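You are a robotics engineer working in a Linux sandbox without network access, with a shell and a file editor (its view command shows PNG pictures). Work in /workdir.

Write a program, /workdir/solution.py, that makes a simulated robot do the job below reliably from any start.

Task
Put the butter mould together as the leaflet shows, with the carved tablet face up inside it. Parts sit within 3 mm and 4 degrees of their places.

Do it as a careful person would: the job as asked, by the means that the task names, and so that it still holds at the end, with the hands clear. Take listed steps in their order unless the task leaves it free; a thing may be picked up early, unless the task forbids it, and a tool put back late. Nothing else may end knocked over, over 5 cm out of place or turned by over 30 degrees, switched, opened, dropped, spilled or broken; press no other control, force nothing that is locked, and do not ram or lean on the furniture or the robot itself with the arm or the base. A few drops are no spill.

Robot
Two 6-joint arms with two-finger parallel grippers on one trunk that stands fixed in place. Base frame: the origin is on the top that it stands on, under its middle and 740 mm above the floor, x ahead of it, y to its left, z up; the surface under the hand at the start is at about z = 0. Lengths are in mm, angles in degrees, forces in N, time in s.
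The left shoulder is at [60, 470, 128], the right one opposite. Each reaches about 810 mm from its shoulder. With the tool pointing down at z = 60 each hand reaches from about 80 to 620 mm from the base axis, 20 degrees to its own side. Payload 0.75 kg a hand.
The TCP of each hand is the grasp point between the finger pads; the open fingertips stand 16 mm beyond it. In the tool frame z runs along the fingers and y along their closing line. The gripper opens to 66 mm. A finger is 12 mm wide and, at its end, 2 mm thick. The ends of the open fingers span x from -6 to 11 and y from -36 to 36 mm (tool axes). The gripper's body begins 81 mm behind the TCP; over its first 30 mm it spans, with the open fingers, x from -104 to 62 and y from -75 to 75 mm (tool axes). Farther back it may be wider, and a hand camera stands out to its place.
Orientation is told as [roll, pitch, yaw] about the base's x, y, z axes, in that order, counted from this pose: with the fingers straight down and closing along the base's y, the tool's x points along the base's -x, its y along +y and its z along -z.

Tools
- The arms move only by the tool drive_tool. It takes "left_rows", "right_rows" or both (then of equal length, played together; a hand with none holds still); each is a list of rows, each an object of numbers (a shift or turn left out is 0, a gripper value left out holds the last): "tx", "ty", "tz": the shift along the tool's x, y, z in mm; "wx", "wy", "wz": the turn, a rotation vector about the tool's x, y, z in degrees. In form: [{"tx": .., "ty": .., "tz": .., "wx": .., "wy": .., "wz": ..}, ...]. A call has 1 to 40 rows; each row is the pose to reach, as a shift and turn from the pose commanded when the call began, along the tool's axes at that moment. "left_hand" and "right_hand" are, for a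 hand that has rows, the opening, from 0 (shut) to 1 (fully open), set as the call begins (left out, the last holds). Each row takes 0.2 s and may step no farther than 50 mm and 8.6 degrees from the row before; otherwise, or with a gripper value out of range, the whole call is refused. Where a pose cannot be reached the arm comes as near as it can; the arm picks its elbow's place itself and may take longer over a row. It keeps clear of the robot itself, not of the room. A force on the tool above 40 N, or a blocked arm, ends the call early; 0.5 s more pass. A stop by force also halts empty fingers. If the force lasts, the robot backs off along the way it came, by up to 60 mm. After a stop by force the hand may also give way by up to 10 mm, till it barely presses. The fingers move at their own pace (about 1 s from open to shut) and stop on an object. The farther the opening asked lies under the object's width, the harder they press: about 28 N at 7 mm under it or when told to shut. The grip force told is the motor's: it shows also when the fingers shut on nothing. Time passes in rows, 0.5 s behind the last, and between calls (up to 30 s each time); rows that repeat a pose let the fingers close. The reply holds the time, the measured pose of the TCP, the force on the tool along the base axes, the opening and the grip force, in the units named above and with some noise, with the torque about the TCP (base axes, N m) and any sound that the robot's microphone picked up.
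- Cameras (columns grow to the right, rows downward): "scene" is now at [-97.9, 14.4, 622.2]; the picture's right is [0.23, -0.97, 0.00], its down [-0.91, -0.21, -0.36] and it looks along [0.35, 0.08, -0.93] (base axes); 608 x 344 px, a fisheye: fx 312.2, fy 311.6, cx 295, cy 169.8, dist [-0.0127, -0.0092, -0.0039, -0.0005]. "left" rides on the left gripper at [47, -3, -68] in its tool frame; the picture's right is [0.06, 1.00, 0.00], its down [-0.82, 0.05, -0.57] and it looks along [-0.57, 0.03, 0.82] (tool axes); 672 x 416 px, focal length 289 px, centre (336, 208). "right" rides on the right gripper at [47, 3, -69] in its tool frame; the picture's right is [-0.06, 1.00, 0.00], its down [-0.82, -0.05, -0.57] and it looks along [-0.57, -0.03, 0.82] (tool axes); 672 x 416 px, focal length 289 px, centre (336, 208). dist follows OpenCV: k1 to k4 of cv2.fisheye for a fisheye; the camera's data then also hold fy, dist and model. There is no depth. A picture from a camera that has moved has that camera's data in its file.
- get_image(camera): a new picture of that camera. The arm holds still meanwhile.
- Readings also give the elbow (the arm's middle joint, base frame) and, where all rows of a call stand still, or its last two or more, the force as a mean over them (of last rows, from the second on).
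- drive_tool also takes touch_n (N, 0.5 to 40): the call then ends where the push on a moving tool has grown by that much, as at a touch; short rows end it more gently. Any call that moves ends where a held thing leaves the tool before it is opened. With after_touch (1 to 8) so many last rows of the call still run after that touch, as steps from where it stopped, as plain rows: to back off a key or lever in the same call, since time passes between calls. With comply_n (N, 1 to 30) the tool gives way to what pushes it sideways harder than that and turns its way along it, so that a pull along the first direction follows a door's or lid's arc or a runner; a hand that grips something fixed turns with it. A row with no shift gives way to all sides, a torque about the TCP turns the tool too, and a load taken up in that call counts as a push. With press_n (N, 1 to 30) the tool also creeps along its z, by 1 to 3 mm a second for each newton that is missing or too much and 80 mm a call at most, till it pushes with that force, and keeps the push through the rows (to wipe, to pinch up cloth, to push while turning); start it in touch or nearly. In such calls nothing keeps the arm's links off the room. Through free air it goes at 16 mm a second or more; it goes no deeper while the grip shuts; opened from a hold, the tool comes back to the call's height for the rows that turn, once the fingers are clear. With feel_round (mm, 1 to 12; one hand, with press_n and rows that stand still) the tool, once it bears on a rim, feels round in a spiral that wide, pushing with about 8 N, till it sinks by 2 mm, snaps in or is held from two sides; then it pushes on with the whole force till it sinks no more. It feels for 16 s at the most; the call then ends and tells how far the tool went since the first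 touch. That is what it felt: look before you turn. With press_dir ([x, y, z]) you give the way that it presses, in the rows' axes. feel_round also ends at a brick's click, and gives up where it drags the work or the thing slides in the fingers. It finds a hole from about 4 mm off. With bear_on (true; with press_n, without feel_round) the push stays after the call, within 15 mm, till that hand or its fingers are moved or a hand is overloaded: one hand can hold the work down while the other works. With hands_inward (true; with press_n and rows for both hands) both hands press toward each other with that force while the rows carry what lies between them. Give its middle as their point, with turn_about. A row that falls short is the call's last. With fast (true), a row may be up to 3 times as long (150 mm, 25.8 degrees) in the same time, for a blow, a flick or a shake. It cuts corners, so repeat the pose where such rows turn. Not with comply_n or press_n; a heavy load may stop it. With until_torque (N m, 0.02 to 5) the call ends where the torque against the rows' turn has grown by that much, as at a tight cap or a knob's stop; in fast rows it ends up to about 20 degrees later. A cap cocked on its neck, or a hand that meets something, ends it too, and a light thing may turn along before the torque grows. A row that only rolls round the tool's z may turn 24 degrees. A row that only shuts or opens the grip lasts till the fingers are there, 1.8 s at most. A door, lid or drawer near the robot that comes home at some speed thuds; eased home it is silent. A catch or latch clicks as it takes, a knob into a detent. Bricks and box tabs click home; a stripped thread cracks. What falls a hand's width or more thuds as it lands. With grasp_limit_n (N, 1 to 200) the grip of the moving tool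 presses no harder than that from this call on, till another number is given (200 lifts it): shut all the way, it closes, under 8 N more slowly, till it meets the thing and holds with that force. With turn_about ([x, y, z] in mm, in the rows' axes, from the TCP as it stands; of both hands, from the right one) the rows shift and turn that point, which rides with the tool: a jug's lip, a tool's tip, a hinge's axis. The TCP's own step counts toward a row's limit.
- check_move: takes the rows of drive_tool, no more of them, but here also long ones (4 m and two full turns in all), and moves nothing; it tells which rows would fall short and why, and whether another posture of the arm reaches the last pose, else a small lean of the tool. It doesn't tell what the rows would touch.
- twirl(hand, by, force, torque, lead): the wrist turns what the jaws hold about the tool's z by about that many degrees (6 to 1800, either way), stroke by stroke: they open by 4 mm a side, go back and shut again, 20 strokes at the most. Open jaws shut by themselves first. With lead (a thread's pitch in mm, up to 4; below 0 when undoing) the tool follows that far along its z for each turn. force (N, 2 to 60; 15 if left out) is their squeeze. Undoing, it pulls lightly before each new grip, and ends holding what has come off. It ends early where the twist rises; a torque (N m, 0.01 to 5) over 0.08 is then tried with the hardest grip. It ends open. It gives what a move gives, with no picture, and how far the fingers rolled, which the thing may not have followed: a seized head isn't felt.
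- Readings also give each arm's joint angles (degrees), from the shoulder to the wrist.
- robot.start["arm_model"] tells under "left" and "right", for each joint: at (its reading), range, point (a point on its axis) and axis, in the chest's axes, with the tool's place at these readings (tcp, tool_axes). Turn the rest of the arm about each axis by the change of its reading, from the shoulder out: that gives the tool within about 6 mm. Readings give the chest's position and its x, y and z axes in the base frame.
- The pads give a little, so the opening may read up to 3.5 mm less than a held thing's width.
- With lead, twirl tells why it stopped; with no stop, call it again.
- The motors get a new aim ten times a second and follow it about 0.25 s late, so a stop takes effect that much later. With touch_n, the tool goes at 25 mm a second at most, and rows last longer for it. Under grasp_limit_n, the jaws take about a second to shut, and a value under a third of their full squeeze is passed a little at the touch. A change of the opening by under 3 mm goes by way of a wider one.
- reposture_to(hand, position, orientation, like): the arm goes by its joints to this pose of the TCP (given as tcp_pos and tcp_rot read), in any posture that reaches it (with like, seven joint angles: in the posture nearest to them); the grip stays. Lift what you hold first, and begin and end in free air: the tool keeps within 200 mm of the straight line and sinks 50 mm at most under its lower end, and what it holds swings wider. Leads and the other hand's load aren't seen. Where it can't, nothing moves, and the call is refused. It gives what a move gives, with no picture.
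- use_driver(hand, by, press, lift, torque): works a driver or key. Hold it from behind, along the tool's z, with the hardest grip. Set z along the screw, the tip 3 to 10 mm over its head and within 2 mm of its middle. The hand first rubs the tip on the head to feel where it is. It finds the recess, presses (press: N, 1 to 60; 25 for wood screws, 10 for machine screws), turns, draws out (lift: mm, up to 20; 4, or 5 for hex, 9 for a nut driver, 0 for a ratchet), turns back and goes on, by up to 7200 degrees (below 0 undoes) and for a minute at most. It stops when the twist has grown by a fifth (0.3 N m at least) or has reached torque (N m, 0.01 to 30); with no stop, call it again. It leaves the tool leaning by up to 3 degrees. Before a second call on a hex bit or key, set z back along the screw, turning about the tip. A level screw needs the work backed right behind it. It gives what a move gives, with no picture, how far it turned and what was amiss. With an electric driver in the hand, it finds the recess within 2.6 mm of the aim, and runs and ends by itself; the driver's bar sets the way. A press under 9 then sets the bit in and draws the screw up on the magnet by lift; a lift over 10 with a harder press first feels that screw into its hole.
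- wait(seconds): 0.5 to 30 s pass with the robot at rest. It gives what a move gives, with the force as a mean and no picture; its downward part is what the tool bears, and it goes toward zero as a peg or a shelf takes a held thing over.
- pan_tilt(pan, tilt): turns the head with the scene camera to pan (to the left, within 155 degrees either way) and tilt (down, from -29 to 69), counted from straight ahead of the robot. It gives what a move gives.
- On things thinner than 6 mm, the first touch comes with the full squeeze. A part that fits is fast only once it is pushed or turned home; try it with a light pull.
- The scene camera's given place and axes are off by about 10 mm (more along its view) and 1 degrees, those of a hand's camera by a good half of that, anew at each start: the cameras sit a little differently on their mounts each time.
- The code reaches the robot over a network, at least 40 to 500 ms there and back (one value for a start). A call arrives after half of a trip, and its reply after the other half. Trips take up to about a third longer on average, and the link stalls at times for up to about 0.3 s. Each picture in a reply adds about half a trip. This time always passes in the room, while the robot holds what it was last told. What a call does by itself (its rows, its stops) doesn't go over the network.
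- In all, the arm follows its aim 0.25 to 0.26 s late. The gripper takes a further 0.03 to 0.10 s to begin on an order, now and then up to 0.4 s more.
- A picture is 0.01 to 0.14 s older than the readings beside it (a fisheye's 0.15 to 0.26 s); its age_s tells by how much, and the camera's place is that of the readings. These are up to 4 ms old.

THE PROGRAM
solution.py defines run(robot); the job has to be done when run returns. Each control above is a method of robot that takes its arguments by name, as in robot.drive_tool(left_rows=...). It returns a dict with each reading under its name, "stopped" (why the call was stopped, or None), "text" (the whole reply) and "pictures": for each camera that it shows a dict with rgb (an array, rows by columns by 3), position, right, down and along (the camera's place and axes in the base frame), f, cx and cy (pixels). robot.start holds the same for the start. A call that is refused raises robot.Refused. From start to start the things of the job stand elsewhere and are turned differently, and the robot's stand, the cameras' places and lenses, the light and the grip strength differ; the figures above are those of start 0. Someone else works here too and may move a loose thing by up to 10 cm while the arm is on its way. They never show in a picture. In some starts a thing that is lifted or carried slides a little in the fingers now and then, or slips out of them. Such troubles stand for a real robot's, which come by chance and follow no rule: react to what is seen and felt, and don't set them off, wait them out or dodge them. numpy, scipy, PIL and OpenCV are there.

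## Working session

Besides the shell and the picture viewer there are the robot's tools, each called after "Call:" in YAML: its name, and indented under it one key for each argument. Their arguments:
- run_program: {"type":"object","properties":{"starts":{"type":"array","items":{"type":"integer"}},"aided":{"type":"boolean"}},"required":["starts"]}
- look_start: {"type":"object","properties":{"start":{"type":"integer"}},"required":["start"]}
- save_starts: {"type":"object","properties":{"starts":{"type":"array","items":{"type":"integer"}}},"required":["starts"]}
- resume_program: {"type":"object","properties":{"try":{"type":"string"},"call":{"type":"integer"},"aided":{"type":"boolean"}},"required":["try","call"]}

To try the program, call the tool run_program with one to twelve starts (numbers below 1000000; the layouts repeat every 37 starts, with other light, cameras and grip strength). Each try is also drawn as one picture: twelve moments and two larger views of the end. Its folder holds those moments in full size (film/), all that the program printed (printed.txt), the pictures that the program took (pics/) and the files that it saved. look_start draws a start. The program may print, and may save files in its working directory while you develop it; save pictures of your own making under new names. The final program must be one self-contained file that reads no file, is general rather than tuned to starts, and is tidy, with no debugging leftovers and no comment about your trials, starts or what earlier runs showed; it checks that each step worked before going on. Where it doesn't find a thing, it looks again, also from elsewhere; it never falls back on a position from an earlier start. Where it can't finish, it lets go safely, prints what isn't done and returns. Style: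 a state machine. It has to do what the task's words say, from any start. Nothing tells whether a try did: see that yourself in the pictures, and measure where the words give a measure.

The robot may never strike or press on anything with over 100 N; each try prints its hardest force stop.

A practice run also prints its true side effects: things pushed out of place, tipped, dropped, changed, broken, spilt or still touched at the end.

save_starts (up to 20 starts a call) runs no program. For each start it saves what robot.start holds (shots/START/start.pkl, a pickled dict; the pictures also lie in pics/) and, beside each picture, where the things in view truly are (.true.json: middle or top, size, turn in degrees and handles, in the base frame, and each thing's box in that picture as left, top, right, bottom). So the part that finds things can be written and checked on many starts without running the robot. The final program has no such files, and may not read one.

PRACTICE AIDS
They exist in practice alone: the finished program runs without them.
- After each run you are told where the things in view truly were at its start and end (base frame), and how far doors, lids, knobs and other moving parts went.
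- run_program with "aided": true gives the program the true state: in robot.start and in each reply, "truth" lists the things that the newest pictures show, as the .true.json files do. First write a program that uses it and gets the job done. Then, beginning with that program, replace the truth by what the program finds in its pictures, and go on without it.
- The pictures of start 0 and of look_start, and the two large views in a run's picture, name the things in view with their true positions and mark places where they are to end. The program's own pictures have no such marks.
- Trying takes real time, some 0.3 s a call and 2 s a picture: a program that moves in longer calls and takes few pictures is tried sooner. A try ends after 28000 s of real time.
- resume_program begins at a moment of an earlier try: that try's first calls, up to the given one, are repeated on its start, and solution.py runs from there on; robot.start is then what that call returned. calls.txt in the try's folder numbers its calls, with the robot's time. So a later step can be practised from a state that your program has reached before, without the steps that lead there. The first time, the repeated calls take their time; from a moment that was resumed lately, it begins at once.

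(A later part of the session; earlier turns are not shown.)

```bash
cd /workdir; cat dev/src/2_belief.py
```

```text
# ---------------------------------------------------------------- what is believed

ON_TABLE = (60, 60, .2, .1, .1, 10)


class Belief:
    """The joint covariance of all small errors; the nodes hold the estimates themselves."""

    def __init__(self):
        self.cov = np.zeros((0, 0))
        self.nodes = []

    def add(self, node, sigma):
        size = len(self.cov)
        self.cov = np.pad(self.cov, (0, len(sigma)))
        self.nodes.append(node)
        index = slice(size, size + len(sigma))
        self.cov[index, index] = np.diag(np.square(sigma))
        return index

    def nudge(self, change):
        for node in self.nodes:
            node.nudge(change[node.index])

    def snapshot(self):
        return [node.value for node in self.nodes], self.cov.copy()

    def restore(self, snapshot):
        self.cov = snapshot[1].copy()
        for node, value in zip(self.nodes, snapshot[0]):
            node.value = value


class Offsets:
    """Unknown numbers, such as the errors of an arm's joint readings."""

    def __init__(self, belief, sigma):
        self.value = np.zeros(len(sigma))
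        self.index = belief.add(self, sigma)

    def nudge(self, change):
        self.value = self.value + change


class Frame:
    """An uncertain pose that rides on its parent frame, or on the table if it has none."""

    def __init__(self, belief, parent, value, sigma):
        self.belief, self.parent, self.value = belief, parent, value
        self.index = belief.add(self, sigma)

    def pose(self):
        return self.value if self.parent is None else self.parent.pose() @ self.value

    def twists(self):
        """How the frame moves with each error of the belief."""
        out = np.zeros((6, len(self.belief.cov))) if self.parent is None else self.parent.twists()
        out[:, self.index] += adjoint(self.pose())
        return out

    def nudge(self, change):
        self.value = self.value @ motion(*change)

    def loosen(self, sigma, pivot=np.eye(4)):
        """Add doubt, given along and about the axes of a pivot in the frame."""
        spread = adjoint(pivot) * sigma
        self.belief.cov[self.index, self.index] += spread @ spread.T

    def fade(self, keep, sigma):
        """Forget all but a share of what is known about a passing error."""
        self.belief.cov[self.index] *= keep
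        self.belief.cov[:, self.index] *= keep
        self.value = motion(*six(self.value) * keep)
        self.loosen(np.multiply(sigma, np.sqrt(1 - keep ** 2)))

    def attach(self, parent, value, sigma, pivot=np.eye(4)):
        self.belief.cov[self.index] = self.belief.cov[:, self.index] = 0
        self.parent, self.value = parent, value
        self.loosen(sigma, pivot)

    def rides_on(self, other):
        return self is other or isinstance(self.parent, Frame) and self.parent.rides_on(other)


class Body(Frame):
    """A thing on the table."""

    def __init__(self, belief, kind, parent, value, sigma):
        super().__init__(belief, parent, value, sigma)
        self.kind, self.shape = kind, SHAPES[kind]
        self.lie, self.grooves = UPRIGHT, 0.

    def fallen(self):
        return self.lie != UPRIGHT

    def rest(self):
        return self.shape.resting(self.lie)[0]

    def footprint(self):
        return self.pose() @ inv(self.rest())

    def swivel(self, angle, slide):
        """Allow for a held part having turned about the line between the finger pads."""
        angle *= {'rammer': 2.5, 'clamp': 1.7}.get(self.kind, 1)
        self.loosen((slide, slide / 5, slide, angle / 10, angle, angle / 10), inv(self.value) @ motion(z=7))

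    def jog(self):
        """Allow for a shift that nobody has told of: on the table, in a seat or in the fingers."""
        if self.parent is None:
            self.loosen((8, 8, 0, 0, 0, 4), inv(self.rest()))
        elif isinstance(self.parent, Body):
            self.loosen((2, 2, 4, 4, 3, 2))
            self.parent.jog()
        else:
            self.loosen((0, 0, 6, 0, 0, 0))
            self.swivel(2.5 if self.kind == 'end' else 6, 1.5)


class Linkage:
    """An arm from shoulder to tool, at its joint readings plus their unknown errors."""

    def __init__(self, belief, shoulder):
        self.root = Frame(belief, None, shoulder, (4, 4, 4, .4, .4, .4))
        self.errors = Offsets(belief, (2, 2.5, 2.5, 3, 3, 3))
        self.joints = np.zeros(6)

    def pose(self):
        return self.root.pose() @ forward(self.joints + self.errors.value)[0]

    def twists(self):
        out = self.root.twists()
        out[:, self.errors.index] += adjoint(self.root.pose()) @ forward(self.joints + self.errors.value)[1]
        return out


class Camera(Frame):
    """A pinhole or fisheye camera with an uncertain mount and focal length."""

    def __init__(self, belief, parent, value, sigma, picture):
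        super().__init__(belief, parent, value, sigma)
        self.zoom = Offsets(belief, (1.,))
        self.focal = np.array([picture['f'], picture.get('fy', picture['f'])])
        self.centre = np.array([picture['cx'], picture['cy']])
        self.fisheye = picture['dist'] if picture.get('model') == 'fisheye' else None

    def scale(self):
        return self.focal * (1 + self.zoom.value / 100)

    def pixels(self, points):
        """Pixels of points in the camera's own frame."""
        if self.fisheye is None:
            plane = points[..., :2] / np.maximum(points[..., 2:], 1)
        else:
            radius = norm(points[..., :2], axis=-1, keepdims=True) + 1e-9
            angle = np.arctan2(radius, points[..., 2:])
            plane = points[..., :2] / radius * angle * np.polyval(np.r_[self.fisheye[::-1], 1], angle ** 2)
        return plane * self.scale() + self.centre

    def project(self, points):
        return self.pixels(apply(inv(self.pose()), points))

    def tie(self, frame, sigma):
        """Note that the frame was found in this camera's picture, and so shares its errors."""
        points = frame.pose()[:3, 3] + [(x, y, 0) for x in (-40, 40) for y in (-40, 40)] * 2
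        slopes = edge_samples(self, None, points, np.repeat(np.eye(3)[:2], 4, 0), INNER).slope
        rows = slopes[:, :6] @ (frame.twists() - self.twists())
        rows[:, self.zoom.index] += slopes[:, 6:]
        spread = self.belief.cov @ rows.T
        self.belief.cov = self.belief.cov - spread @ inv(rows @ spread + sigma ** 2 * np.eye(8)) @ spread.T


def camera_pose(picture):
    pose = np.eye(4)
    u, _, v = np.linalg.svd(np.c_[picture['right'], picture['down'], picture['along']])
    pose[:3, :3], pose[:3, 3] = u @ v, picture['position']
    return pose


# ---------------------------------------------------------------- fitting edges in a picture

INNER, OUTLINE, FINGER = range(3)
Samples = namedtuple('Samples', 'owner pixel normal slope kind weight')
Sight = namedtuple('Sight', 'count share')


def sample(image, pixels):
    return cv2.remap(image, (pixels - .5).astype(np.float32), None, cv2.INTER_LINEAR,
                     borderMode=cv2.BORDER_REPLICATE)


class Picture:
    """Gradients and colour cues of a camera picture; the mask marks what the fingers hide."""

    def __init__(self, rgb, mask=None):
        self.rgb = cv2.GaussianBlur(rgb.astype(np.float32), (0, 0), .7)
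        self.mask = np.zeros(rgb.shape[:2], bool) if mask is None else mask
        self.dx, self.dy = cv2.Sobel(self.rgb, -1, 1, 0, scale=1 / 8), cv2.Sobel(self.rgb, -1, 0, 1, scale=1 / 8)
        red, green, _ = cv2.split(self.rgb)
        self.light = self.rgb.mean(2)
        self.warmth = (red - green) / (red + green + 10)

    def shows(self, pixels):
        height, width = self.mask.shape
        u, v = np.moveaxis(pixels, -1, 0)
        inside = (u > 2) & (u < width - 2) & (v > 2) & (v < height - 2)
        return inside & ~self.mask[np.clip(v, 0, height - 1).astype(int), np.clip(u, 0, width - 1).astype(int)]

    def edges(self, samples, reach, keep=8):
        """Offsets and strengths of the likeliest edges along each sample's normal."""
        step = .5 if reach < 10 else 1.
        side = int(2 / step)
        along = np.arange(-np.ceil(reach / step) - side, np.ceil(reach / step) + side + 1) * step
        normal = samples.normal[:, None].astype(np.float32)
        tangent = normal[..., ::-1] * np.float32([-1, 1])
        line = samples.pixel[:, None] + along[:, None] * normal
        dx, dy = (sum(sample(d, line + o * tangent) for o in (-1.3, 0, 1.3)) / 3 for d in (self.dx, self.dy))
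        across = norm(dx * normal[..., :1] + dy * normal[..., 1:], axis=-1)
        astray = norm(dx * tangent[..., :1] + dy * tangent[..., 1:], axis=-1)[:, side:-side]
        light, warmth = sample(self.light, line), sample(self.warmth, line)
        before, here, after = (across[:, side + o:across.shape[1] - side + o] for o in (-1, 0, 1))
        strength = ramp((here - .7 * astray) / np.sqrt(light[:, side:-side] + 6), .2, 1.6)
        inner, outer = np.s_[:, :-2 * side], np.s_[:, 2 * side:]
        cue = np.choose(samples.kind[:, None], [
            ramp(np.minimum(warmth[inner], warmth[outer]), -.1, .02),
            ramp(warmth[inner] - warmth[outer], -.02, .15),
            ramp(light[outer] / (light[inner] + 5), 1.2, 2) * ramp(light[outer], 45, 95)])
        strength *= (.08 + .92 * cue) * ((here > before) & (here >= after)) * self.shows(line[:, side:-side])
        bend = np.minimum(before - 2 * here + after, -1e-6)
        offset = along[side:-side] + step / 2 * np.clip((before - after) / bend, -1, 1)
        best = np.argsort(-strength, axis=1)[:, :keep]
        return np.take_along_axis(offset, best, 1), np.take_along_axis(strength, best, 1)


def first_hits(bodies, origin, targets):
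    hits = np.full(len(targets), np.inf)
    for body in bodies:
        back = inv(body.pose())
        hits = np.minimum(hits, body.shape.first_hit(apply(back, origin), apply(back, targets)))
    return hits


def edge_samples(camera, owner, points, directions, kind):
    """Pixels and normals of edge points, and how far a motion of their owner shifts them."""
    pixel = camera.project(points)
    shifts = np.stack([(camera.project(points + .01 * axis) - pixel) / .01 for axis in np.eye(3)], -1)
    tangent = np.einsum('nij,nj->ni', shifts, directions)
    normal = tangent[:, ::-1] * [1, -1] / (norm(tangent, axis=1, keepdims=True) + 1e-9)
    pull = np.einsum('ni,nij->nj', normal, shifts)
    zoom = ((pixel - camera.centre) * normal).sum(1) / 100
    slope = np.c_[pull, np.radians(np.cross(points, pull)), zoom]
    return Samples(owner, pixel, normal, slope, np.full(len(points), kind), np.ones(len(points)))


def body_samples(camera, picture, bodies, wanted, spacing):
    """The edge points of the wanted bodies that the picture should show."""
    eye, found = camera.pose(), []
    for owner, body in enumerate(wanted):
        pose, shape = body.pose(), body.shape
        local = apply(inv(eye) @ pose, shape.points)
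        pixel = camera.pixels(local)
        pace = norm(camera.pixels(apply(inv(eye) @ pose, shape.points + shape.directions)) - pixel, axis=1)
        keep = (local[:, 2] > 20) & picture.shows(pixel) & (shape.rank * spacing < pace)
        keep &= pace > .25 * camera.focal[0] / norm(local, axis=1)
        viewpoint = (inv(pose) @ eye)[:3, 3]
        found.append((np.full(keep.sum(), owner), apply(pose, shape.points[keep]),
                      apply(pose, shape.seen_from(viewpoint, keep)), shape.directions[keep] @ pose[:3, :3].T,
                      shape.edge[keep] + 1000 * owner, shape.mirrors(viewpoint, keep) @ pose[:3, :3].T))
    owner, sharp, points, directions, edge, mirror = map(np.concatenate, zip(*found))
    seen = first_hits(bodies, eye[:3, 3], sharp) > 1 - .5 / norm(sharp - eye[:3, 3], axis=1)
    samples = edge_samples(camera, owner[seen], points[seen], directions[seen], INNER)
    aside = 2.5 * samples.slope[:, :3] / (samples.slope[:, :3] ** 2).sum(1, keepdims=True)
    ahead, behind = (np.isinf(first_hits(bodies, eye[:3, 3], sharp[seen] + s * aside)) for s in (1, -1))
    colder = np.where(ahead | behind, np.where(ahead, 1, -1), np.sign((samples.slope[:, :3] * mirror[seen]).sum(1)))
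    sign = np.where(colder < 0, -1, 1)[:, None]
    _, line, lengths = np.unique(edge[seen], return_inverse=True, return_counts=True)
    return samples._replace(normal=samples.normal * sign, slope=samples.slope * sign,
                            kind=np.where(colder, OUTLINE, INNER), weight=2 / (1 + lengths[line] / 10))


def agreement(misses, strength, width):
    return strength * np.exp(-.5 * (misses / width) ** 2)


def likely_starts(gain, start, offset, strength, worth, doubt, blur, random):
    """Guesses at the whitened errors, spread over the directions that move the edges most."""
    few = random.permutation(len(gain))[:350]
    gain, offset = gain[few], offset[few] - (gain[few] @ start)[:, None]
    span = int(abs(offset).max()) + 8
    misses = offset[:, None] - np.arange(-span, span + 1)[:, None]
    table = np.log(.15 + agreement(misses, strength[few, None], blur).max(-1))
    table *= worth[few, None] / worth[few].mean()
    axes = np.linalg.svd(gain, full_matrices=False)[2][:7]
    seeds = np.zeros((1, len(start)))
    for spread, keep in ((1.25, 40), (.3, 20), (.15, 10)):
        guesses = np.repeat(seeds, 2400 // len(seeds), 0)
        guesses = guesses + random.normal(0, spread * doubt, (len(guesses), len(axes))) @ axes
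        cells = np.clip(np.rint(guesses @ gain.T) + span, 0, 2 * span).astype(int)
        score = table[np.arange(len(few)), cells].sum(1) - ((guesses + start) ** 2).sum(1)
        order, seeds = np.argsort(-score)[:400], []
        while len(order) and len(seeds) < keep:
            seeds.append(guesses[order[0]])
            order = order[np.std((guesses[order] - seeds[-1]) @ gain[:60].T, axis=1) > blur * .6]
        seeds = np.array(seeds)
    return np.r_[start[None], start + seeds]


def best_alignment(gain, guesses, offset, strength, worth, widths):
    """Refine the guesses side by side; gives the best one with each sample's weight and vote."""
    for width in widths:
        votes = agreement(offset - (guesses @ gain.T)[..., None], strength, width)
        weights = votes / (votes.sum(-1, keepdims=True) + .3) * .4 * worth[:, None] / width ** 2
        information = (gain.T * weights.sum(-1)[:, None]) @ gain + np.eye(gain.shape[1])
        guesses = np.linalg.solve(information, ((weights * offset).sum(-1) @ gain)[..., None])[..., 0]
    votes = agreement(offset - (guesses @ gain.T)[..., None], strength, widths[-1]).max(-1)
    best = np.argmax(.4 * np.log(.15 + votes) @ worth - .5 * (guesses ** 2).sum(1))
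    return guesses[best], weights[best].sum(-1), votes[best]


def fit(camera, picture, frames, collect):
    """Move the estimates until the frames' edges, as collected, lie on the picture's; tells how well they do."""
    belief, random = camera.belief, np.random.default_rng(0)
    change, solution = np.zeros(len(belief.cov)), np.zeros(6 * len(frames) + 1)
    model_error = np.diag(np.square([.12, .12, .12, .08, .08, .08] * len(frames) + [.01]))
    for turn in range(7):
        samples = collect()
        if len(samples.owner) < 12:
            return {frame: Sight(0, 0.) for frame in frames}
        links, slopes = np.zeros((len(solution), len(change))), np.zeros((len(samples.owner), len(solution)))
        links[-1, camera.zoom.index], slopes[:, -1] = 1, samples.slope[:, 6]
        for i, frame in enumerate(frames):
            own, pose = samples.owner == i, frame.pose()
            links[6 * i:6 * i + 6] = adjoint(inv(pose)) @ (frame.twists() - camera.twists())
            slopes[own, 6 * i:6 * i + 6] = samples.slope[own, :6] @ adjoint(pose)
        root = np.linalg.cholesky(links @ belief.cov @ links.T + model_error)
        gain, doubt = slopes @ root, .3 ** turn
        wide = np.percentile(norm(gain, axis=1), 80) * doubt
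        offset, strength = picture.edges(samples, np.clip(3.2 * wide + 1, 3, 90))
        offset = offset + (slopes @ links @ change)[:, None]
        guesses, blur = solution[None], max(1.3, wide / 5)
        if wide > 1.5:
            guesses = likely_starts(gain, solution, offset, strength, samples.weight, doubt, blur, random)
        widths = np.geomspace(blur * 1.3, .7, 8)
        solution, weights, votes = best_alignment(gain, guesses, offset, strength, samples.weight, widths)
        carry = belief.cov @ links.T @ inv(root).T
        step = carry @ solution - change
        belief.nudge(step)
        change += step
        if wide < 1.5 and np.percentile(abs(slopes @ links @ step), 90) < .5:
            break
    learnt = np.eye(len(solution)) - inv((gain.T * weights) @ gain + np.eye(len(solution)))
    counts = np.bincount(samples.owner, minlength=len(frames))
    found, whole = (np.bincount(samples.owner, samples.weight * hit, len(frames)) for hit in (votes > .12, 1))
    belief.cov = belief.cov - carry @ learnt @ carry.T
    return dict(zip(frames, map(Sight, counts, found / np.maximum(whole, 1))))


def match(camera, picture, bodies, group, needed=(), spacing=3.5, least=.3):
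    """Learn from a picture by fitting those of a group that show in it; tells how well each was seen."""
    belief, sights = camera.belief, dict.fromkeys(group, Sight(0, 0.))
    before = belief.snapshot()
    counts = np.bincount(body_samples(camera, picture, bodies, group, spacing).owner, minlength=len(group))
    wanted = [body for body, count in zip(group, counts) if count >= 12 or body in needed]
    while wanted:
        sights.update(fit(camera, picture, wanted, lambda: body_samples(camera, picture, bodies, wanted, spacing)))
        kept = [body for body in wanted if sights[body].share >= least]
        if kept == wanted:
            break
        belief.restore(before)
        wanted = kept
    return sights


def pooled(sights, thing):
    """How well a thing was seen, together with all that it carries."""
    own = [sight for body, sight in sights.items() if body.rides_on(thing)]
    count = sum(sight.count for sight in own)
    return Sight(count, sum(sight.count * sight.share for sight in own) / max(count, 1))


def observe(camera, picture, bodies, needed):
    """Match the bodies. Where a needed one or a part in it fits badly, try if a shift explains the picture better."""
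    belief, sights = camera.belief, {}

    def try_shift(thing, group, start, good, gain, least):
        first, kept = pooled(sights, thing), belief.snapshot()
        if first.share < good:
            belief.restore(start)
            thing.jog()
            trial = match(camera, picture, bodies, group, [thing])
            second = pooled(trial, thing)
            if second.share > max(first.share + gain, least) and second.count > .6 * first.count:
                sights.update(trial)
            else:
                belief.restore(kept)

    for in_hand in (True, False):
        group = [body for body in bodies if body.rides_on(camera.parent) == in_hand]
        if group:
            before = belief.snapshot()
            sights.update(match(camera, picture, bodies, group, needed))
            for thing in [thing for thing in needed if thing in group]:
                try_shift(thing, group, before, *(.93, .06, .5) if in_hand else (.8, .1, .78))
    for body in bodies:
        if body.parent in needed and sights[body].count > 60:
            try_shift(body, [body], belief.snapshot(), .7, .2, .8)
    return sights
```

```bash
cd /workdir; cat dev/src/3_survey.py
```

```text
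# ---------------------------------------------------------------- finding things with the head camera

GRID = 3.
GRID_X, GRID_Y = np.arange(-140, 780, GRID), np.arange(-750, 750, GRID)
LEAFLET_SLOPE = 20


def planar(x, y, yaw):
    return motion(x, y, rz=yaw)


class Survey:
    """A picture laid onto level planes, where the footprints of things are searched."""

    def __init__(self, camera, picture):
        self.camera, self.picture, self.planes, self.maps = camera, picture, {}, {}
        table = ramp(picture.warmth, -.06, -.12) * ramp(picture.light, 25, 45)
        _, labels, stats, _ = cv2.connectedComponentsWithStats((table > .5).astype(np.uint8))
        large = np.isin(labels, 1 + np.flatnonzero(stats[1:, cv2.CC_STAT_AREA] > 1500))
        level = np.median(picture.rgb[large][:, 1])
        tone = picture.rgb[..., 1] / level
        blue = (picture.rgb[..., 1] - picture.rgb[..., 2]) / (picture.rgb[..., 1] + picture.rgb[..., 2] + 10)
        wood = np.maximum(ramp(picture.warmth, -.03, .07) * ramp(blue, .04, .11), ramp(picture.warmth, .08, .14))
        self.cues = {'wood': wood, 'table': table, 'dark': wood * (1 - .6 * ramp(tone, .5, .8)),
                     'light': wood * (.4 + .6 * ramp(tone, .3, .55)),
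                     'paper': ramp(tone, .7, 1.) * ramp(abs(picture.warmth - .02), .12, .07) * ramp(blue, .16, .11)}
        top = cv2.convexHull(cv2.findNonZero(large.astype(np.uint8)))
        self.free = cv2.fillConvexPoly(np.zeros_like(wood), top, 1.) * ~picture.mask

    def plane(self, image, height):
        if height not in self.planes:
            x, y = np.meshgrid(GRID_X, GRID_Y, indexing='ij')
            pixels = self.camera.project(np.stack([x, y, np.full_like(x, height)], -1))
            self.planes[height] = (pixels - .5).astype(np.float32)
        return cv2.remap(image.astype(np.float32), self.planes[height], None, cv2.INTER_LINEAR)

    def layer(self, cue, height):
        if (cue, height) not in self.maps:
            self.maps[cue, height] = self.plane(self.cues[cue] * self.free, height)
        return self.maps[cue, height]

    def strike_out(self, pose, boxes):
        """Leave what these boxes cover out of later searches."""
        for box in boxes:
            corners = self.camera.project(apply(pose, list(itertools.product(*np.transpose(box)))))
            cv2.fillConvexPoly(self.free, cv2.convexHull(np.rint(corners - .5).astype(np.int32)), 0.)
        self.maps.clear()

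    @staticmethod
    def best_place(terms, where, yaws):
        """The place and turn with the highest score; a term is a map, points on it and a weight."""
        def scores(places):
            cos, sin = np.cos(np.radians(places[:, 2:])), np.sin(np.radians(places[:, 2:]))
            total = 0
            for image, points, weight in terms:
                x = (places[:, :1] + cos * points[:, 0] - sin * points[:, 1] - GRID_X[0]) / GRID
                y = (places[:, 1:2] + sin * points[:, 0] + cos * points[:, 1] - GRID_Y[0]) / GRID
                total = total + weight * sample(image, np.stack([y, x], -1) + .5).mean(1)
            return total

        cells = np.argwhere(where[::2, ::2]) * 2 * GRID + [GRID_X[0], GRID_Y[0]]
        if not len(cells):
            return 0., np.zeros(3)
        cells = cells[::1 + len(cells) // 8000]
        places = [np.c_[cells, np.full(len(cells), yaw)] for yaw in yaws]
        order = np.argsort(-np.concatenate([scores(batch) for batch in places]))
        places = np.concatenate(places)[order[:40]]
        for step in (3, 1.5, .75):
            places = (places[:, None] + step * np.array(list(itertools.product((-1, 0, 1), repeat=3)))).reshape(-1, 3)
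            score = scores(places)
            order = np.argsort(-score)
            places = places[order[:20]]
        return score[order[0]], places[0]

    def find(self, boxes, dark, yaw):
        """The score and pose of the likeliest wooden thing made of these boxes, within a quarter turn of a yaw."""
        terms = []
        for low, high in boxes:
            x, y = (np.linspace(a + 2, b - 2, int(np.clip((b - a) / 10, 2, 9))) for a, b in zip(low[:2], high[:2]))
            image = np.minimum(self.layer('wood', low[2]), self.layer('dark' if dark else 'light', high[2]))
            terms.append((image, np.array(list(itertools.product(x, y))), 1 / len(boxes)))
        low, high = boxes[:, 0].min(0) - [5, 5, 0], boxes[:, 1].max(0) + [5, 5, 0]
        ring = [(x, y) for x in np.linspace(low[0], high[0], 10) for y in (low[1], high[1])]
        ring += [(x, y) for y in np.linspace(low[1], high[1], 7)[1:-1] for x in (low[0], high[0])]
        terms.append((np.minimum(self.layer('wood', low[2]), self.layer('wood', high[2])), np.array(ring), -1))
        score, place = self.best_place(terms, terms[0][0] > .3, yaw + np.arange(-85, 90, 10))
        return score, planar(*place)

    def find_leaflet(self):
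        """The score and pose of the leaflet's near bottom edge; its x points away from the robot."""
        paper, table = self.plane(self.cues['paper'], 0), self.plane(self.cues['table'], 0)
        along = np.linspace(-200, 200, 21)
        terms = [(paper, np.array([(x, y) for x in (5, 12, 40) for y in along]), 1),
                 (paper, np.array([(x, y) for x in (-6, -25) for y in along]), -.5),
                 (table, np.array([(x, y) for x in (-6, -25) for y in along]), .2),
                 (table, np.array([(x, s * y) for x in (5, 20) for y in (222, 240) for s in BOTH]), .4)]
        near_table = cv2.dilate(table, np.ones((7, 7))) > .5
        score, place = self.best_place(terms, (paper > .4) & near_table & (GRID_X > 100)[:, None], range(-45, 46, 3))
        return score / 1.6, planar(*place)


Guess = namedtuple('Guess', 'score parent place lie')
LEAFLET_FACE = motion(ry=LEAFLET_SLOPE)
TRUNK = [block(100, 100, 0, 50), block(72, 72, 50, 75), block(52, 52, 75, 110)]
ARM_FOOT = [block(170, 170, 0, 6), block(120, 120, 0, 70), block(105, 105, 0, 170), block(110, 90, 0, 45, x=-115)]
FIXTURES = [placed_boxes(np.eye(4), TRUNK), placed_boxes(motion(z=100, ry=-22), [block(42, 42, 0, 500)]),
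            placed_boxes(motion(60, 470), ARM_FOOT), placed_boxes(motion(60, -470), ARM_FOOT)]


class Scene:
    """All things on the table, as far as they have been found."""

    def __init__(self, robot, belief):
        self.robot, self.belief = robot, belief
        robot.pan_tilt(pan=0, tilt=63)
        picture = robot.get_image(camera='scene')['pictures']['scene']
        self.camera = Camera(belief, None, camera_pose(picture), (8, 8, 12, .9, .9, .9), picture)
        self.leaflet = Frame(belief, None, np.eye(4), ON_TABLE)
        self.things = [Body(belief, kind, None, np.eye(4), ON_TABLE)
                       for kind in ('base', 'side holder', 'end holder', 'rammer', 'tablet', 'clamp', 'clamp')]
        self.lost, self.met = set(self.things) | {self.leaflet}, set()
        for holder in self.things[1:3]:
            kind, seats = RACKS[holder.kind]
            self.things += [Body(belief, kind, holder, seat, (1, 1, .2, 1, .1, .5)) for seat in seats]
        self.base = self.things[0]

    def all(self, kind):
        return [thing for thing in self.things if thing.kind == kind]

    def known(self):
        return [thing for thing in self.things if not any(thing.rides_on(lost) for lost in self.lost)]

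    def obstacles(self, without=None, beside=None):
        """The boxes of all but one thing, and but the frame named beside it with all that it carries."""
        sets = [placed_boxes(thing.pose(), thing.shape.hulls) for thing in self.known()
                if thing is not without and not thing.rides_on(beside)]
        if self.leaflet not in self.lost:
            sets.append(placed_boxes(self.leaflet.pose() @ LEAFLET_FACE, [[[0, -215, 0], [170, 215, 283]]]))
        return join_boxes(sets + FIXTURES)

    def outline(self, thing):
        """The boxes that a thing and what stands in it show from afar."""
        boxes = [block(105, 14, LEG_HEIGHT, 46) if thing.kind == 'clamp' else thing.shape.blocks[0]]
        for other in self.things:
            if other.parent is thing and other.kind in ('side', 'end'):
                boxes.append(np.sort(apply(other.value, other.shape.bounds), 0).round())
        return np.array(boxes)

    def survey(self):
        """Check all things in a head picture, and search it for those that are lost."""
        survey = Survey(self.camera, Picture(self.robot.get_image(camera='scene')['pictures']['scene']['rgb']))
        score, pose = survey.find_leaflet()
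        if score > .55 and (self.leaflet in self.lost or norm((pose - self.leaflet.pose())[:2, 3]) > 20):
            self.leaflet.attach(None, pose, ON_TABLE)
            self.camera.tie(self.leaflet, 5)
            self.lost.discard(self.leaflet)
        # While something is lost, another thing may have been taken for it.
        self.confirm(survey, self.things, .65 if self.lost else .55)
        self.search(survey)

    def search(self, survey):
        """Look for the lost things in a picture, the plainest first."""
        if self.leaflet not in self.lost:
            survey.strike_out(self.leaflet.pose() @ LEAFLET_FACE, [[[0, -215, 0], [10, 215, 283]]])
        for thing in self.known():
            survey.strike_out(thing.pose(), thing.shape.hulls)
        lost = [thing for thing in self.things if thing in self.lost]
        for thing in sorted(lost, key=lambda thing: -max([0] + [guess.score for guess in self.guesses(survey, thing)])):
            if self.place(survey.camera, survey.picture, thing, self.guesses(survey, thing)):
                survey.strike_out(thing.pose(), self.outline(thing))
        if lost:
            self.confirm(survey, lost, .55)
        self.met.update(self.known())

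    def guesses(self, survey, thing):
        """Where a lost thing may stand. One that was met before may also have fallen over, or into a seat."""
        yaw = heading(thing.pose()[:, 0])
        score, place = survey.find(self.outline(thing), thing.shape.dark, yaw)
        found = [Guess(score, None, place, UPRIGHT)] if score > (.25 if thing.kind in BOARDS else .5) else []
        for lie in (FLAT[0], ON_END) if thing in self.met and thing.kind in BOARDS else ():
            length, width, height = thing.shape.resting(lie)[1]
            score, place = survey.find(np.array([block(length, width, 0, height)]), thing.shape.dark, yaw)
            found += self.ways_to_lie(thing, place, lie, score) if score > .3 else []
        for holder in self.known() if thing in self.met else ():
            kind, seats = RACKS.get(holder.kind, (thing.kind, SEATS.get(thing.kind, ()) if holder is self.base else ()))
            taken = [other.value for other in self.things if other.parent is holder and other.kind == kind]
            found += [Guess(0, holder, seat, UPRIGHT) for seat in seats if kind == thing.kind
                      and all(norm((seat - other)[:3, 3]) > 20 for other in taken)]
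        return found

    @staticmethod
    def ways_to_lie(board, place, lie, score=1.):
        """The guesses at a fallen board that all have much the same footprint."""
        turns = (0, 90) if board.kind == 'end' and lie in FLAT else (0, 180)
        return [Guess(score, None, place @ motion(rz=turn), other)
                for turn in turns for other in (FLAT if lie in FLAT else [lie])]

    def place(self, camera, picture, thing, guesses):
        """Put a thing where the guess is that fits a picture best; tells whether any fits."""
        def assume(guess):
            thing.lie = guess.lie
            if guess.parent is None:
                thing.attach(None, guess.place @ thing.rest(), ON_TABLE, inv(thing.rest()))
                camera.tie(thing, 8 if thing is self.base and len(group) > 1 else 3)
            else:
                thing.attach(guess.parent, guess.place, (1.5, 1, 2, 3, 2, 1))

        def merit(guess):
            assume(guess)
            sight = pooled(match(camera, picture, self.known(), group, group, spacing=2, least=0), thing)
            self.belief.restore(before)
            return sight.share * (sight.count >= 20) - (.5 if guess.parent is None else .8)

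        group, before = [body for body in self.things if body.rides_on(thing)], self.belief.snapshot()
        self.lost.discard(thing)
        merits = [merit(guess) for guess in guesses]
        if max(merits, default=0) > 0:
            assume(guesses[np.argmax(merits)])
        else:
            self.lose(thing)
        return thing not in self.lost

    def lose(self, thing):
        thing.attach(None, thing.value if thing.parent is None else planar(0, 0, heading(thing.pose()[:, 0])), ON_TABLE)
        thing.lie, thing.grooves = UPRIGHT, 0.
        self.lost.add(thing)

    def confirm(self, survey, things, least):
        """Count as lost those of the things on the table that should show in a picture, but don't."""
        if self.known():
            sights = match(survey.camera, survey.picture, self.known(), self.known(), self.known(), spacing=2, least=.45)
            for thing in things:
                if thing.parent is None and pooled(sights, thing).count >= 20 and pooled(sights, thing).share < least:
                    self.lose(thing)
```

```bash
cd /workdir; cat dev/src/4_arm.py
```

```text
# ---------------------------------------------------------------- arms

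class Trouble(Exception):
    """A step didn't go as it should."""


class Missing(Trouble):
    """A thing isn't where it was believed to be."""


ROW_KEYS = ('tx', 'ty', 'tz', 'wx', 'wy', 'wz')
FULL_OPENING = 66.
TIP = np.array([2.8, 0, 16])
FINGER_LINE = np.array([[18., 23.6, -34.6], [7.7, 2.1, 16], [7.7, 0, 16], [-2.1, 0, 16], [-21.9, 5.4, -40]])
HAND_BOXES = [[[-108, -36, -165], [62, 36, -81]], [[-36, -75, -115], [36, 75, -81]],
              [[-50, -50, -230], [50, 50, -115]], [[25, -25, -100], [75, 25, -58]]]
FINGER_BOXES = np.array([[[-4, 0, 8], [9, 5, 16]], [[-9, 0, -6], [12, 11, 8]], [[-20, 0, -34], [18, 24, -6]],
                         [[-25, 0, -81], [22, 45, -34]]])
SLACK = (.8, .8, .8, .25, .25, .25)
LONGEST_REACH, SHORTEST_REACH = 590., 135.
FRICTION = np.array([.2, .7, .5, .35, .45, .3])
IDLE_JOINTS = np.array([1, 0, 0, 1, 0, 1])
SHAKE = (1.8, 1.8, -1.6, -1.6, 1.4, 1.4, -1.2, -1.2, 1., 1., -.8, -.8, 0)
CLEARANCE = 22.
DETOURS = ((-70, 0), (0, 90), (0, -90), (70, 0), (-140, 0), (0, 190), (0, -190))
SEEN = .55


def hand_boxes(opening):
    finger = FINGER_BOXES + [0, opening / 2, 0]
    return np.r_[HAND_BOXES, finger, np.sort(finger * [1, -1, 1], 1)]


def wrist_of(pose):
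    return pose[..., :3, 3] - HAND * pose[..., :3, 2]


def distance(a, b):
    """How far a hand moves between two poses, with a degree counted as a mm and a half."""
    step = six(inv(a) @ b)
    return norm(step[:3]) + 1.5 * norm(step[3:])


def short_steps(start, end):
    """Tool poses on the way between two sets of joint angles, no farther apart than a row may step."""
    a, b = forward(start)[0], forward(end)[0]
    step = six(inv(a) @ b)
    if norm(step[:3]) < 48 and norm(step[3:]) < 8.4 and abs(end - start).max() < 30:
        return [b]
    return short_steps(start, (start + end) / 2) + short_steps((start + end) / 2, end)


class Arm:
    """An arm with its gripper and camera. Poses given to it are true poses of the tool."""

    def __init__(self, robot, belief, scene, side):
        self.robot, self.scene, self.side = robot, scene, side
        self.outward = 1 if side == 'left' else -1
        self.shoulder = motion(60, 470 * self.outward, 128)
        self.linkage = Linkage(belief, self.shoulder)
        self.tool = Frame(belief, Frame(belief, self.linkage, np.eye(4), (.7, .3, .7, .2, .3, .2)), np.eye(4), SLACK)
        self.read(robot.start)
        picture = robot.start['pictures'][side]
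        mount = inv(self.reading) @ camera_pose(picture)
        self.camera = Camera(belief, self.tool, mount, (3.5, 3, 6.5, .35, .35, .35), picture)
        self.held, self.held_width = None, 0.
        self.partner, self.calibrated = None, False
        self.bias, self.trend = np.zeros(6), np.zeros(6)
        self.looked_from, self.picture = self.reading, Picture(picture['rgb'])
        self.anchor()

    def anchor(self):
        """Make the measured pose the commanded one."""
        self.command, self.aim = self.reading, self.linkage.joints
        self.read(self.robot.reposture_to(hand=self.side, **self.posture))

    def bend(self):
        """Draw a stretched arm in by its joints: rows can't tell which way its elbow has to go."""
        if self.stretch(self.reading) > LONGEST_REACH:
            goal = self.within_reach(self.reading)
            like = np.insert(inverse(inv(self.shoulder) @ goal), 2, 0)
            order = dict(self.posture, position=goal[:3, 3].tolist(), like=like.tolist())
            self.read(self.robot.reposture_to(hand=self.side, **order))
            self.anchor()

    def read(self, reply):
        roll, pitch, yaw = reply[self.side + '_tcp_rot']
        self.reading = motion(*reply[self.side + '_tcp_pos'], rz=yaw) @ motion(ry=pitch) @ motion(rx=roll) @ DOWN
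        self.linkage.joints = inverse(inv(self.shoulder) @ self.reading)
        self.opening = reply[self.side + '_gripper_width']
        self.posture = {'position': list(reply[self.side + '_tcp_pos']), 'orientation': [roll, pitch, yaw],
                        'like': list(reply[self.side + '_joint angles'])}

    def pose(self):
        return self.tool.pose()

    def joints_for(self, pose):
        """The joint readings at which the tool truly has this pose."""
        beyond = self.tool.parent.value @ self.tool.value
        joints = inverse(inv(self.linkage.root.pose()) @ pose @ inv(beyond)) - self.linkage.errors.value
        return wrap(joints)

    def stretch(self, poses):
        return norm(wrist_of(poses) - self.shoulder[:3, 3], axis=-1)

    def reaches(self, pose):
        joints = self.joints_for(pose)
        return self.stretch(pose) < LONGEST_REACH + 4 and (joints == np.clip(joints, *JOINT_RANGE)).all()

    def within_reach(self, pose):
        """The pose, shifted toward or away from the shoulder and with the wrist eased if it is out of reach."""
        wrist = wrist_of(pose) - self.shoulder[:3, 3]
        radius = norm(wrist[:2])
        farthest = np.sqrt(max(LONGEST_REACH ** 2 - wrist[2] ** 2, SHORTEST_REACH ** 2))
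        pose = motion(*wrist[:2] * (np.clip(radius, SHORTEST_REACH, farthest) / radius - 1)) @ pose
        joints = self.joints_for(pose)
        excess = joints[4] - JOINT_RANGE[1, 4] + 1
        if excess > 0:
            joints = joints + self.linkage.errors.value
            beyond = self.tool.parent.value @ self.tool.value
            pose = self.linkage.root.pose() @ forward(joints - excess * np.eye(6)[4])[0] @ beyond
        return pose

    # ---- paths

    def chart(self, pose):
        """Place, lean and turn of a tool pose; the turn counts as the wrist has to make it."""
        axis = np.cross([0, 0, -1.], pose[:3, 2])
        lean = axis / (norm(axis) + 1e-12) * np.degrees(np.arctan2(norm(axis), -pose[2, 2]))
        turn = heading((inv(motion(0, 0, 0, *lean)) @ pose @ DOWN)[:, 0])
        joints = self.joints_for(pose)
        near = joints[0] - joints[5] - self.linkage.errors.value[5]
        return np.r_[pose[:3, 3], lean[:2], near + wrap(turn - near)]

    def line(self, corners, pace, turn_pace=7.):
        """Poses along straight legs between corners of the chart."""
        poses = []
        for a, b in zip(corners, corners[1:]):
            turn = norm(b[3:5] - a[3:5]) + abs(b[5] - a[5])
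            count = int(np.ceil(max(norm(b[:3] - a[:3]) / pace, turn / turn_pace)))
            for u in np.linspace(a, b, count + 1)[1:]:
                poses.append(self.within_reach(motion(*u[:5]) @ motion(rz=u[5]) @ DOWN))
        return poses

    def through(self, poses, pace, turn_pace):
        """Poses along straight legs between poses that lie close together."""
        corners = np.array([self.chart(pose) for pose in poses])
        corners[:, 5] = corners[0, 5] + wrap(corners[:, 5] - corners[0, 5])
        return self.line(corners, pace, turn_pace) or poses[-1:]

    def clearance(self, poses, opening):
        """How far the hand and what it holds keep from things and from the other hand, at each pose."""
        other = placed_boxes(self.partner.pose(), hand_boxes(self.partner.opening))
        poses, obstacles = np.asarray(poses), join_boxes([self.scene.obstacles(without=self.held), other])
        gap = gaps(poses, hand_boxes(opening), obstacles)
        if self.held is not None:
            gap = np.minimum(gap, gaps(poses @ self.held.value, self.held.shape.hulls, obstacles))
        return gap

    def route(self, goal, pace, margin):
        """The lowest way to the goal that keeps clear of things: up, across, maybe round, and down."""
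        ends = self.pose(), goal
        overlap = np.clip(self.clearance(ends, self.opening), -30, 0)[:, None]
        start, end = map(self.chart, ends)
        middle, best = (start + end) / 2, (-np.inf, None)
        detours = [np.r_[middle[:2] + shift, 0, middle[3:5], turn]
                   for shift in DETOURS for turn in (middle[5], start[5], end[5])]
        options = [(rise, None) for rise in range(0, 200, 20)]
        options += [(rise, via) for via in detours for rise in range(0, 200, 40)]
        for rise, via in sorted(options, key=lambda option: option[0] + 70 * (option[1] is not None)):
            corners = [np.r_[u[:2], max(start[2], end[2]) + rise, u[3:]] for u in (start, via, end) if u is not None]
            poses = self.line([start] + corners + [end], pace) or [goal]
            aside = np.array([[norm(pose[:2, 3] - other[:2, 3]) + 90 * norm(pose[:3, 0] - other[:3, 0])
                               for pose in poses] for other in ends])
            spare = self.clearance(poses, self.opening) - np.minimum(margin, (aside + overlap).min(0))
            spare = np.where(aside.min(0) > 4, spare, 0).min()
            if spare > best[0] and all(self.reaches(pose) for pose in poses[2::2]):
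                best = spare, poses
                if spare >= 0:
                    break
        if best[0] < -margin * .6:
            raise Trouble('there is no clear way for the %s arm' % self.side)
        return best[1]

    # ---- driving

    def play(self, commands, opening=None, push=None):
        """Drive through commanded joint angles, in as few calls as the rows' limits allow."""
        poses, last = [], inverse(inv(self.shoulder) @ self.command)
        for joints in commands:
            poses += [self.shoulder @ pose for pose in short_steps(last, joints)]
            last = joints
        while poses:
            rows = [six(inv(self.command) @ pose) for pose in poses[:40]]
            rows = list(itertools.takewhile(lambda row: norm(row[3:]) < 165, rows))
            order = {self.side + '_rows': [dict(zip(ROW_KEYS, map(float, row))) for row in rows]}
            if opening is not None:
                order[self.side + '_hand'] = float(np.clip(opening / FULL_OPENING, 0, 1))
            if push is not None:
                order.update(press_n=push, press_dir=list(map(float, -self.command[2, :3])))
            reply = self.robot.drive_tool(**order)
            self.read(reply)
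            self.command, poses = poses[len(rows) - 1], poses[len(rows):]
            if reply['stopped']:
                self.command, self.aim = self.reading, self.linkage.joints
            elif push is None and distance(self.command, self.reading) > 80:
                self.anchor()
                raise Trouble('the %s arm did not follow' % self.side)
            if self.held is not None and opening is None and self.opening < self.held_width - 5:
                part, self.held = self.held, None
                self.scene.lose(part)
                raise Trouble('the %s slipped from the fingers' % part.kind)
            if reply['stopped']:
                raise Trouble(reply['stopped'])

    def lead(self, joints, trend):
        """What a command must add to joint angles for sag, and for friction along the trend."""
        load = norm(forward(joints)[0][:2, 3]) / 330
        return self.bias + trend * FRICTION * [1, load, 1, 1, 1, 1] - [0, .9 * load, .35, 0, 0, 0]

    def follow(self, poses, shake=False, opening=None, push=None):
        """Drive through poses; a fading shake frees the joints that friction would hold off their aim."""
        targets = [self.joints_for(pose) for pose in poses]
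        if shake:
            targets += targets[-1:] * (len(SHAKE) - len(targets))
        commands, last = [], self.linkage.joints
        for i, joints in enumerate(targets):
            joints[5] = np.clip(last[5] + wrap(joints[5] - last[5]), *JOINT_RANGE[:, 5])
            self.trend = np.where(abs(joints - last) > .04, np.sign(joints - last), self.trend)
            left = len(targets) - i
            if shake and left <= len(SHAKE):
                self.trend = np.where(IDLE_JOINTS, SHAKE[-left], self.trend)
            commands.append(joints + self.lead(joints, self.trend))
            last = joints
        self.aim = targets[-1]
        self.play(commands + commands[-1:], opening, push)

    def press(self, poses, push):
        """Drive through poses while the tool sinks as far as this push takes it."""
        try:
            self.follow(poses, push=push)
        finally:
            self.anchor()

    def slide(self, goal, pace, shake=False):
        """Go straight to a pose near by."""
        self.follow(self.through([self.pose(), goal], pace, pace / 2), shake)

    def settle(self, goal, pace=4.):
        """Go straight to a pose in free air, and learn how far the joints lag there."""
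        self.slide(goal, pace, shake=True)
        self.bias += .6 * np.clip(self.aim - self.linkage.joints, -1, 1)

    def travel(self, goal, margin=CLEARANCE, opening=None):
        self.follow(self.route(goal, 42. if self.held is None else 28., margin), opening=opening)

    def rise(self, height, pace=6.):
        """Go straight up, and on if the arm sags."""
        goal = raised(self.pose(), height)
        self.slide(goal, pace)
        short = goal[2, 3] - self.pose()[2, 3]
        if short > max(2, height / 4):
            self.slide(raised(goal, short), pace)

    def withdraw(self, length):
        """Go back along the fingers."""
        self.slide(self.pose() @ motion(z=-length), 5.)

    def set_fingers(self, opening):
        joints = inverse(inv(self.shoulder) @ self.command)
        self.play([joints] * 2, opening)
        for _ in range(4):
            before = self.opening
            self.play([joints], opening)
            if abs(self.opening - before) < .6:
                break

    def take(self, part, grasp, width):
        """Shut the fingers on a part and hang it on the tool; they centre it and turn it square."""
        error = six(inv(self.pose()) @ part.pose() @ grasp)
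        self.set_fingers(0)
        if not width - 5 < self.opening < width + 3:
            raise Trouble('the fingers did not close on the %s' % part.kind)
        free = part.kind == 'rammer'
        self.held, self.held_width = part, self.opening
        part.attach(self.tool, motion(*error * [1, 0, 1, free, 1, free]) @ inv(grasp),
                    (1.5, .4, 1.5, 2.5 if free else .6, 1.5, 2.5 if free else .5), grasp @ motion(z=7))

    def rest_pose(self, swing=25):
        """A pose on the arm's own side, out of the head camera's way."""
        return self.shoulder @ motion(*apply(motion(rz=self.outward * swing), [260, 0, 125])) @ DOWN

    def park(self, swing=25):
        if distance(self.pose(), self.rest_pose(swing)) > 70:
            self.travel(self.rest_pose(swing))

    # ---- seeing

    def finger_lines(self):
        return [apply(self.pose(), (FINGER_LINE + [0, self.opening / 2, 0]) * [1, s, 1]) for s in BOTH]

    def finger_samples(self):
        points, directions = [], []
        for sign, line in zip(BOTH, self.finger_lines()):
            for a, b, count in ((line[0], line[1], 30), (line[2], line[3], 8), (line[3], line[4], 30)):
                points.append(np.linspace(a, b, count + 4)[3:-1])
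                directions.append(np.tile(-sign * (b - a) / norm(b - a), (count, 1)))
        points = np.concatenate(points)
        return edge_samples(self.camera, np.zeros(len(points), int), points, np.concatenate(directions), FINGER)

    def snap(self):
        return self.robot.get_image(camera=self.side)['pictures'][self.side]['rgb']

    def calibrate(self):
        """Learn where the camera sits on the hand from the fingers' outline at two openings."""
        before = self.camera.belief.snapshot()
        for opening in (FULL_OPENING, 16):
            self.set_fingers(opening)
            if fit(self.camera, Picture(self.snap()), [self.tool], self.finger_samples)[self.tool].share < .65:
                self.camera.belief.restore(before)
                return
        self.calibrated = True

    def finger_mask(self, size):
        mask = np.zeros(size, np.uint8)
        for sign, line in zip(BOTH, self.finger_lines()):
            pixels = self.camera.project(line)
            sideways = self.camera.project(line[:1] + sign * 300 * self.pose()[:3, 1])
            downward = pixels[4] + 5 * (pixels[4] - pixels[3])
            outline = np.r_[sideways, pixels, [downward, [sideways[0, 0], downward[1]]]]
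            cv2.fillPoly(mask, [np.rint(outline).astype(np.int32)], 1)
        return cv2.dilate(mask, np.ones((9, 9))) > 0

    def would_see(self, pose, thing):
        """How many edge points of a thing and of what it carries the camera would show from a pose."""
        joints, self.linkage.joints = self.linkage.joints, self.joints_for(pose)
        blank = Picture(self.picture.rgb, self.finger_mask(self.picture.mask.shape))
        group = [body for body in self.scene.known() if body.rides_on(thing)]
        count = len(body_samples(self.camera, blank, self.scene.known(), group, 3.5).owner)
        self.linkage.joints = joints
        return count

    def look(self, *needed):
        """Fit all that the hand camera shows; the needed things have to be where they are expected."""
        self.tool.fade(.95 * np.exp(-distance(self.looked_from, self.reading) / 250), SLACK)
        self.looked_from = self.reading
        rgb = self.snap()
        self.picture = Picture(rgb, self.finger_mask(rgb.shape[:2]))
        before = self.camera.belief.snapshot()
        sights = observe(self.camera, self.picture, self.scene.known(), needed)
        for thing in needed:
            sight = pooled(sights, thing)
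            if sight.share < SEEN or sight.count < 25:
                self.camera.belief.restore(before)
                raise Missing('the %s is not where it was seen' % thing.kind)
        for side in self.scene.all('side'):
            if side in sights and sights[side].share > SEEN and abs(side.grooves) < 3 and not side.fallen():
                self.find_grooves(side)
        return sights

    def find_grooves(self, side):
        """Weigh on which face a side has its grooves, by their dark mouths in its top edge."""
        eye = self.camera.pose()[:3, 3]
        for x in (-GROOVE_X, GROOVE_X):
            points = apply(side.pose(), [(x + dx, y, SIDE_HEIGHT + .1) for y in (4.5, -4.5, -.5) for dx in (-3, 0, 3)])
            pixels = self.camera.project(points)
            if norm(points[0] - eye) < 260 and self.picture.shows(pixels).all() \
                    and (first_hits(self.scene.known(), eye, points) > 1).all():
                ahead, behind, middle = sample(self.picture.light, pixels.reshape(3, 3, 2)).mean(1)
                side.grooves += np.clip(4 * (abs(ahead - middle) - abs(behind - middle)) / middle, -1, 1)
        if side.grooves < 0:
            side.grooves = -side.grooves
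            side.attach(side.parent, side.value @ HALF_TURN, (.7, .7, .2, 1, .1, .5))
```

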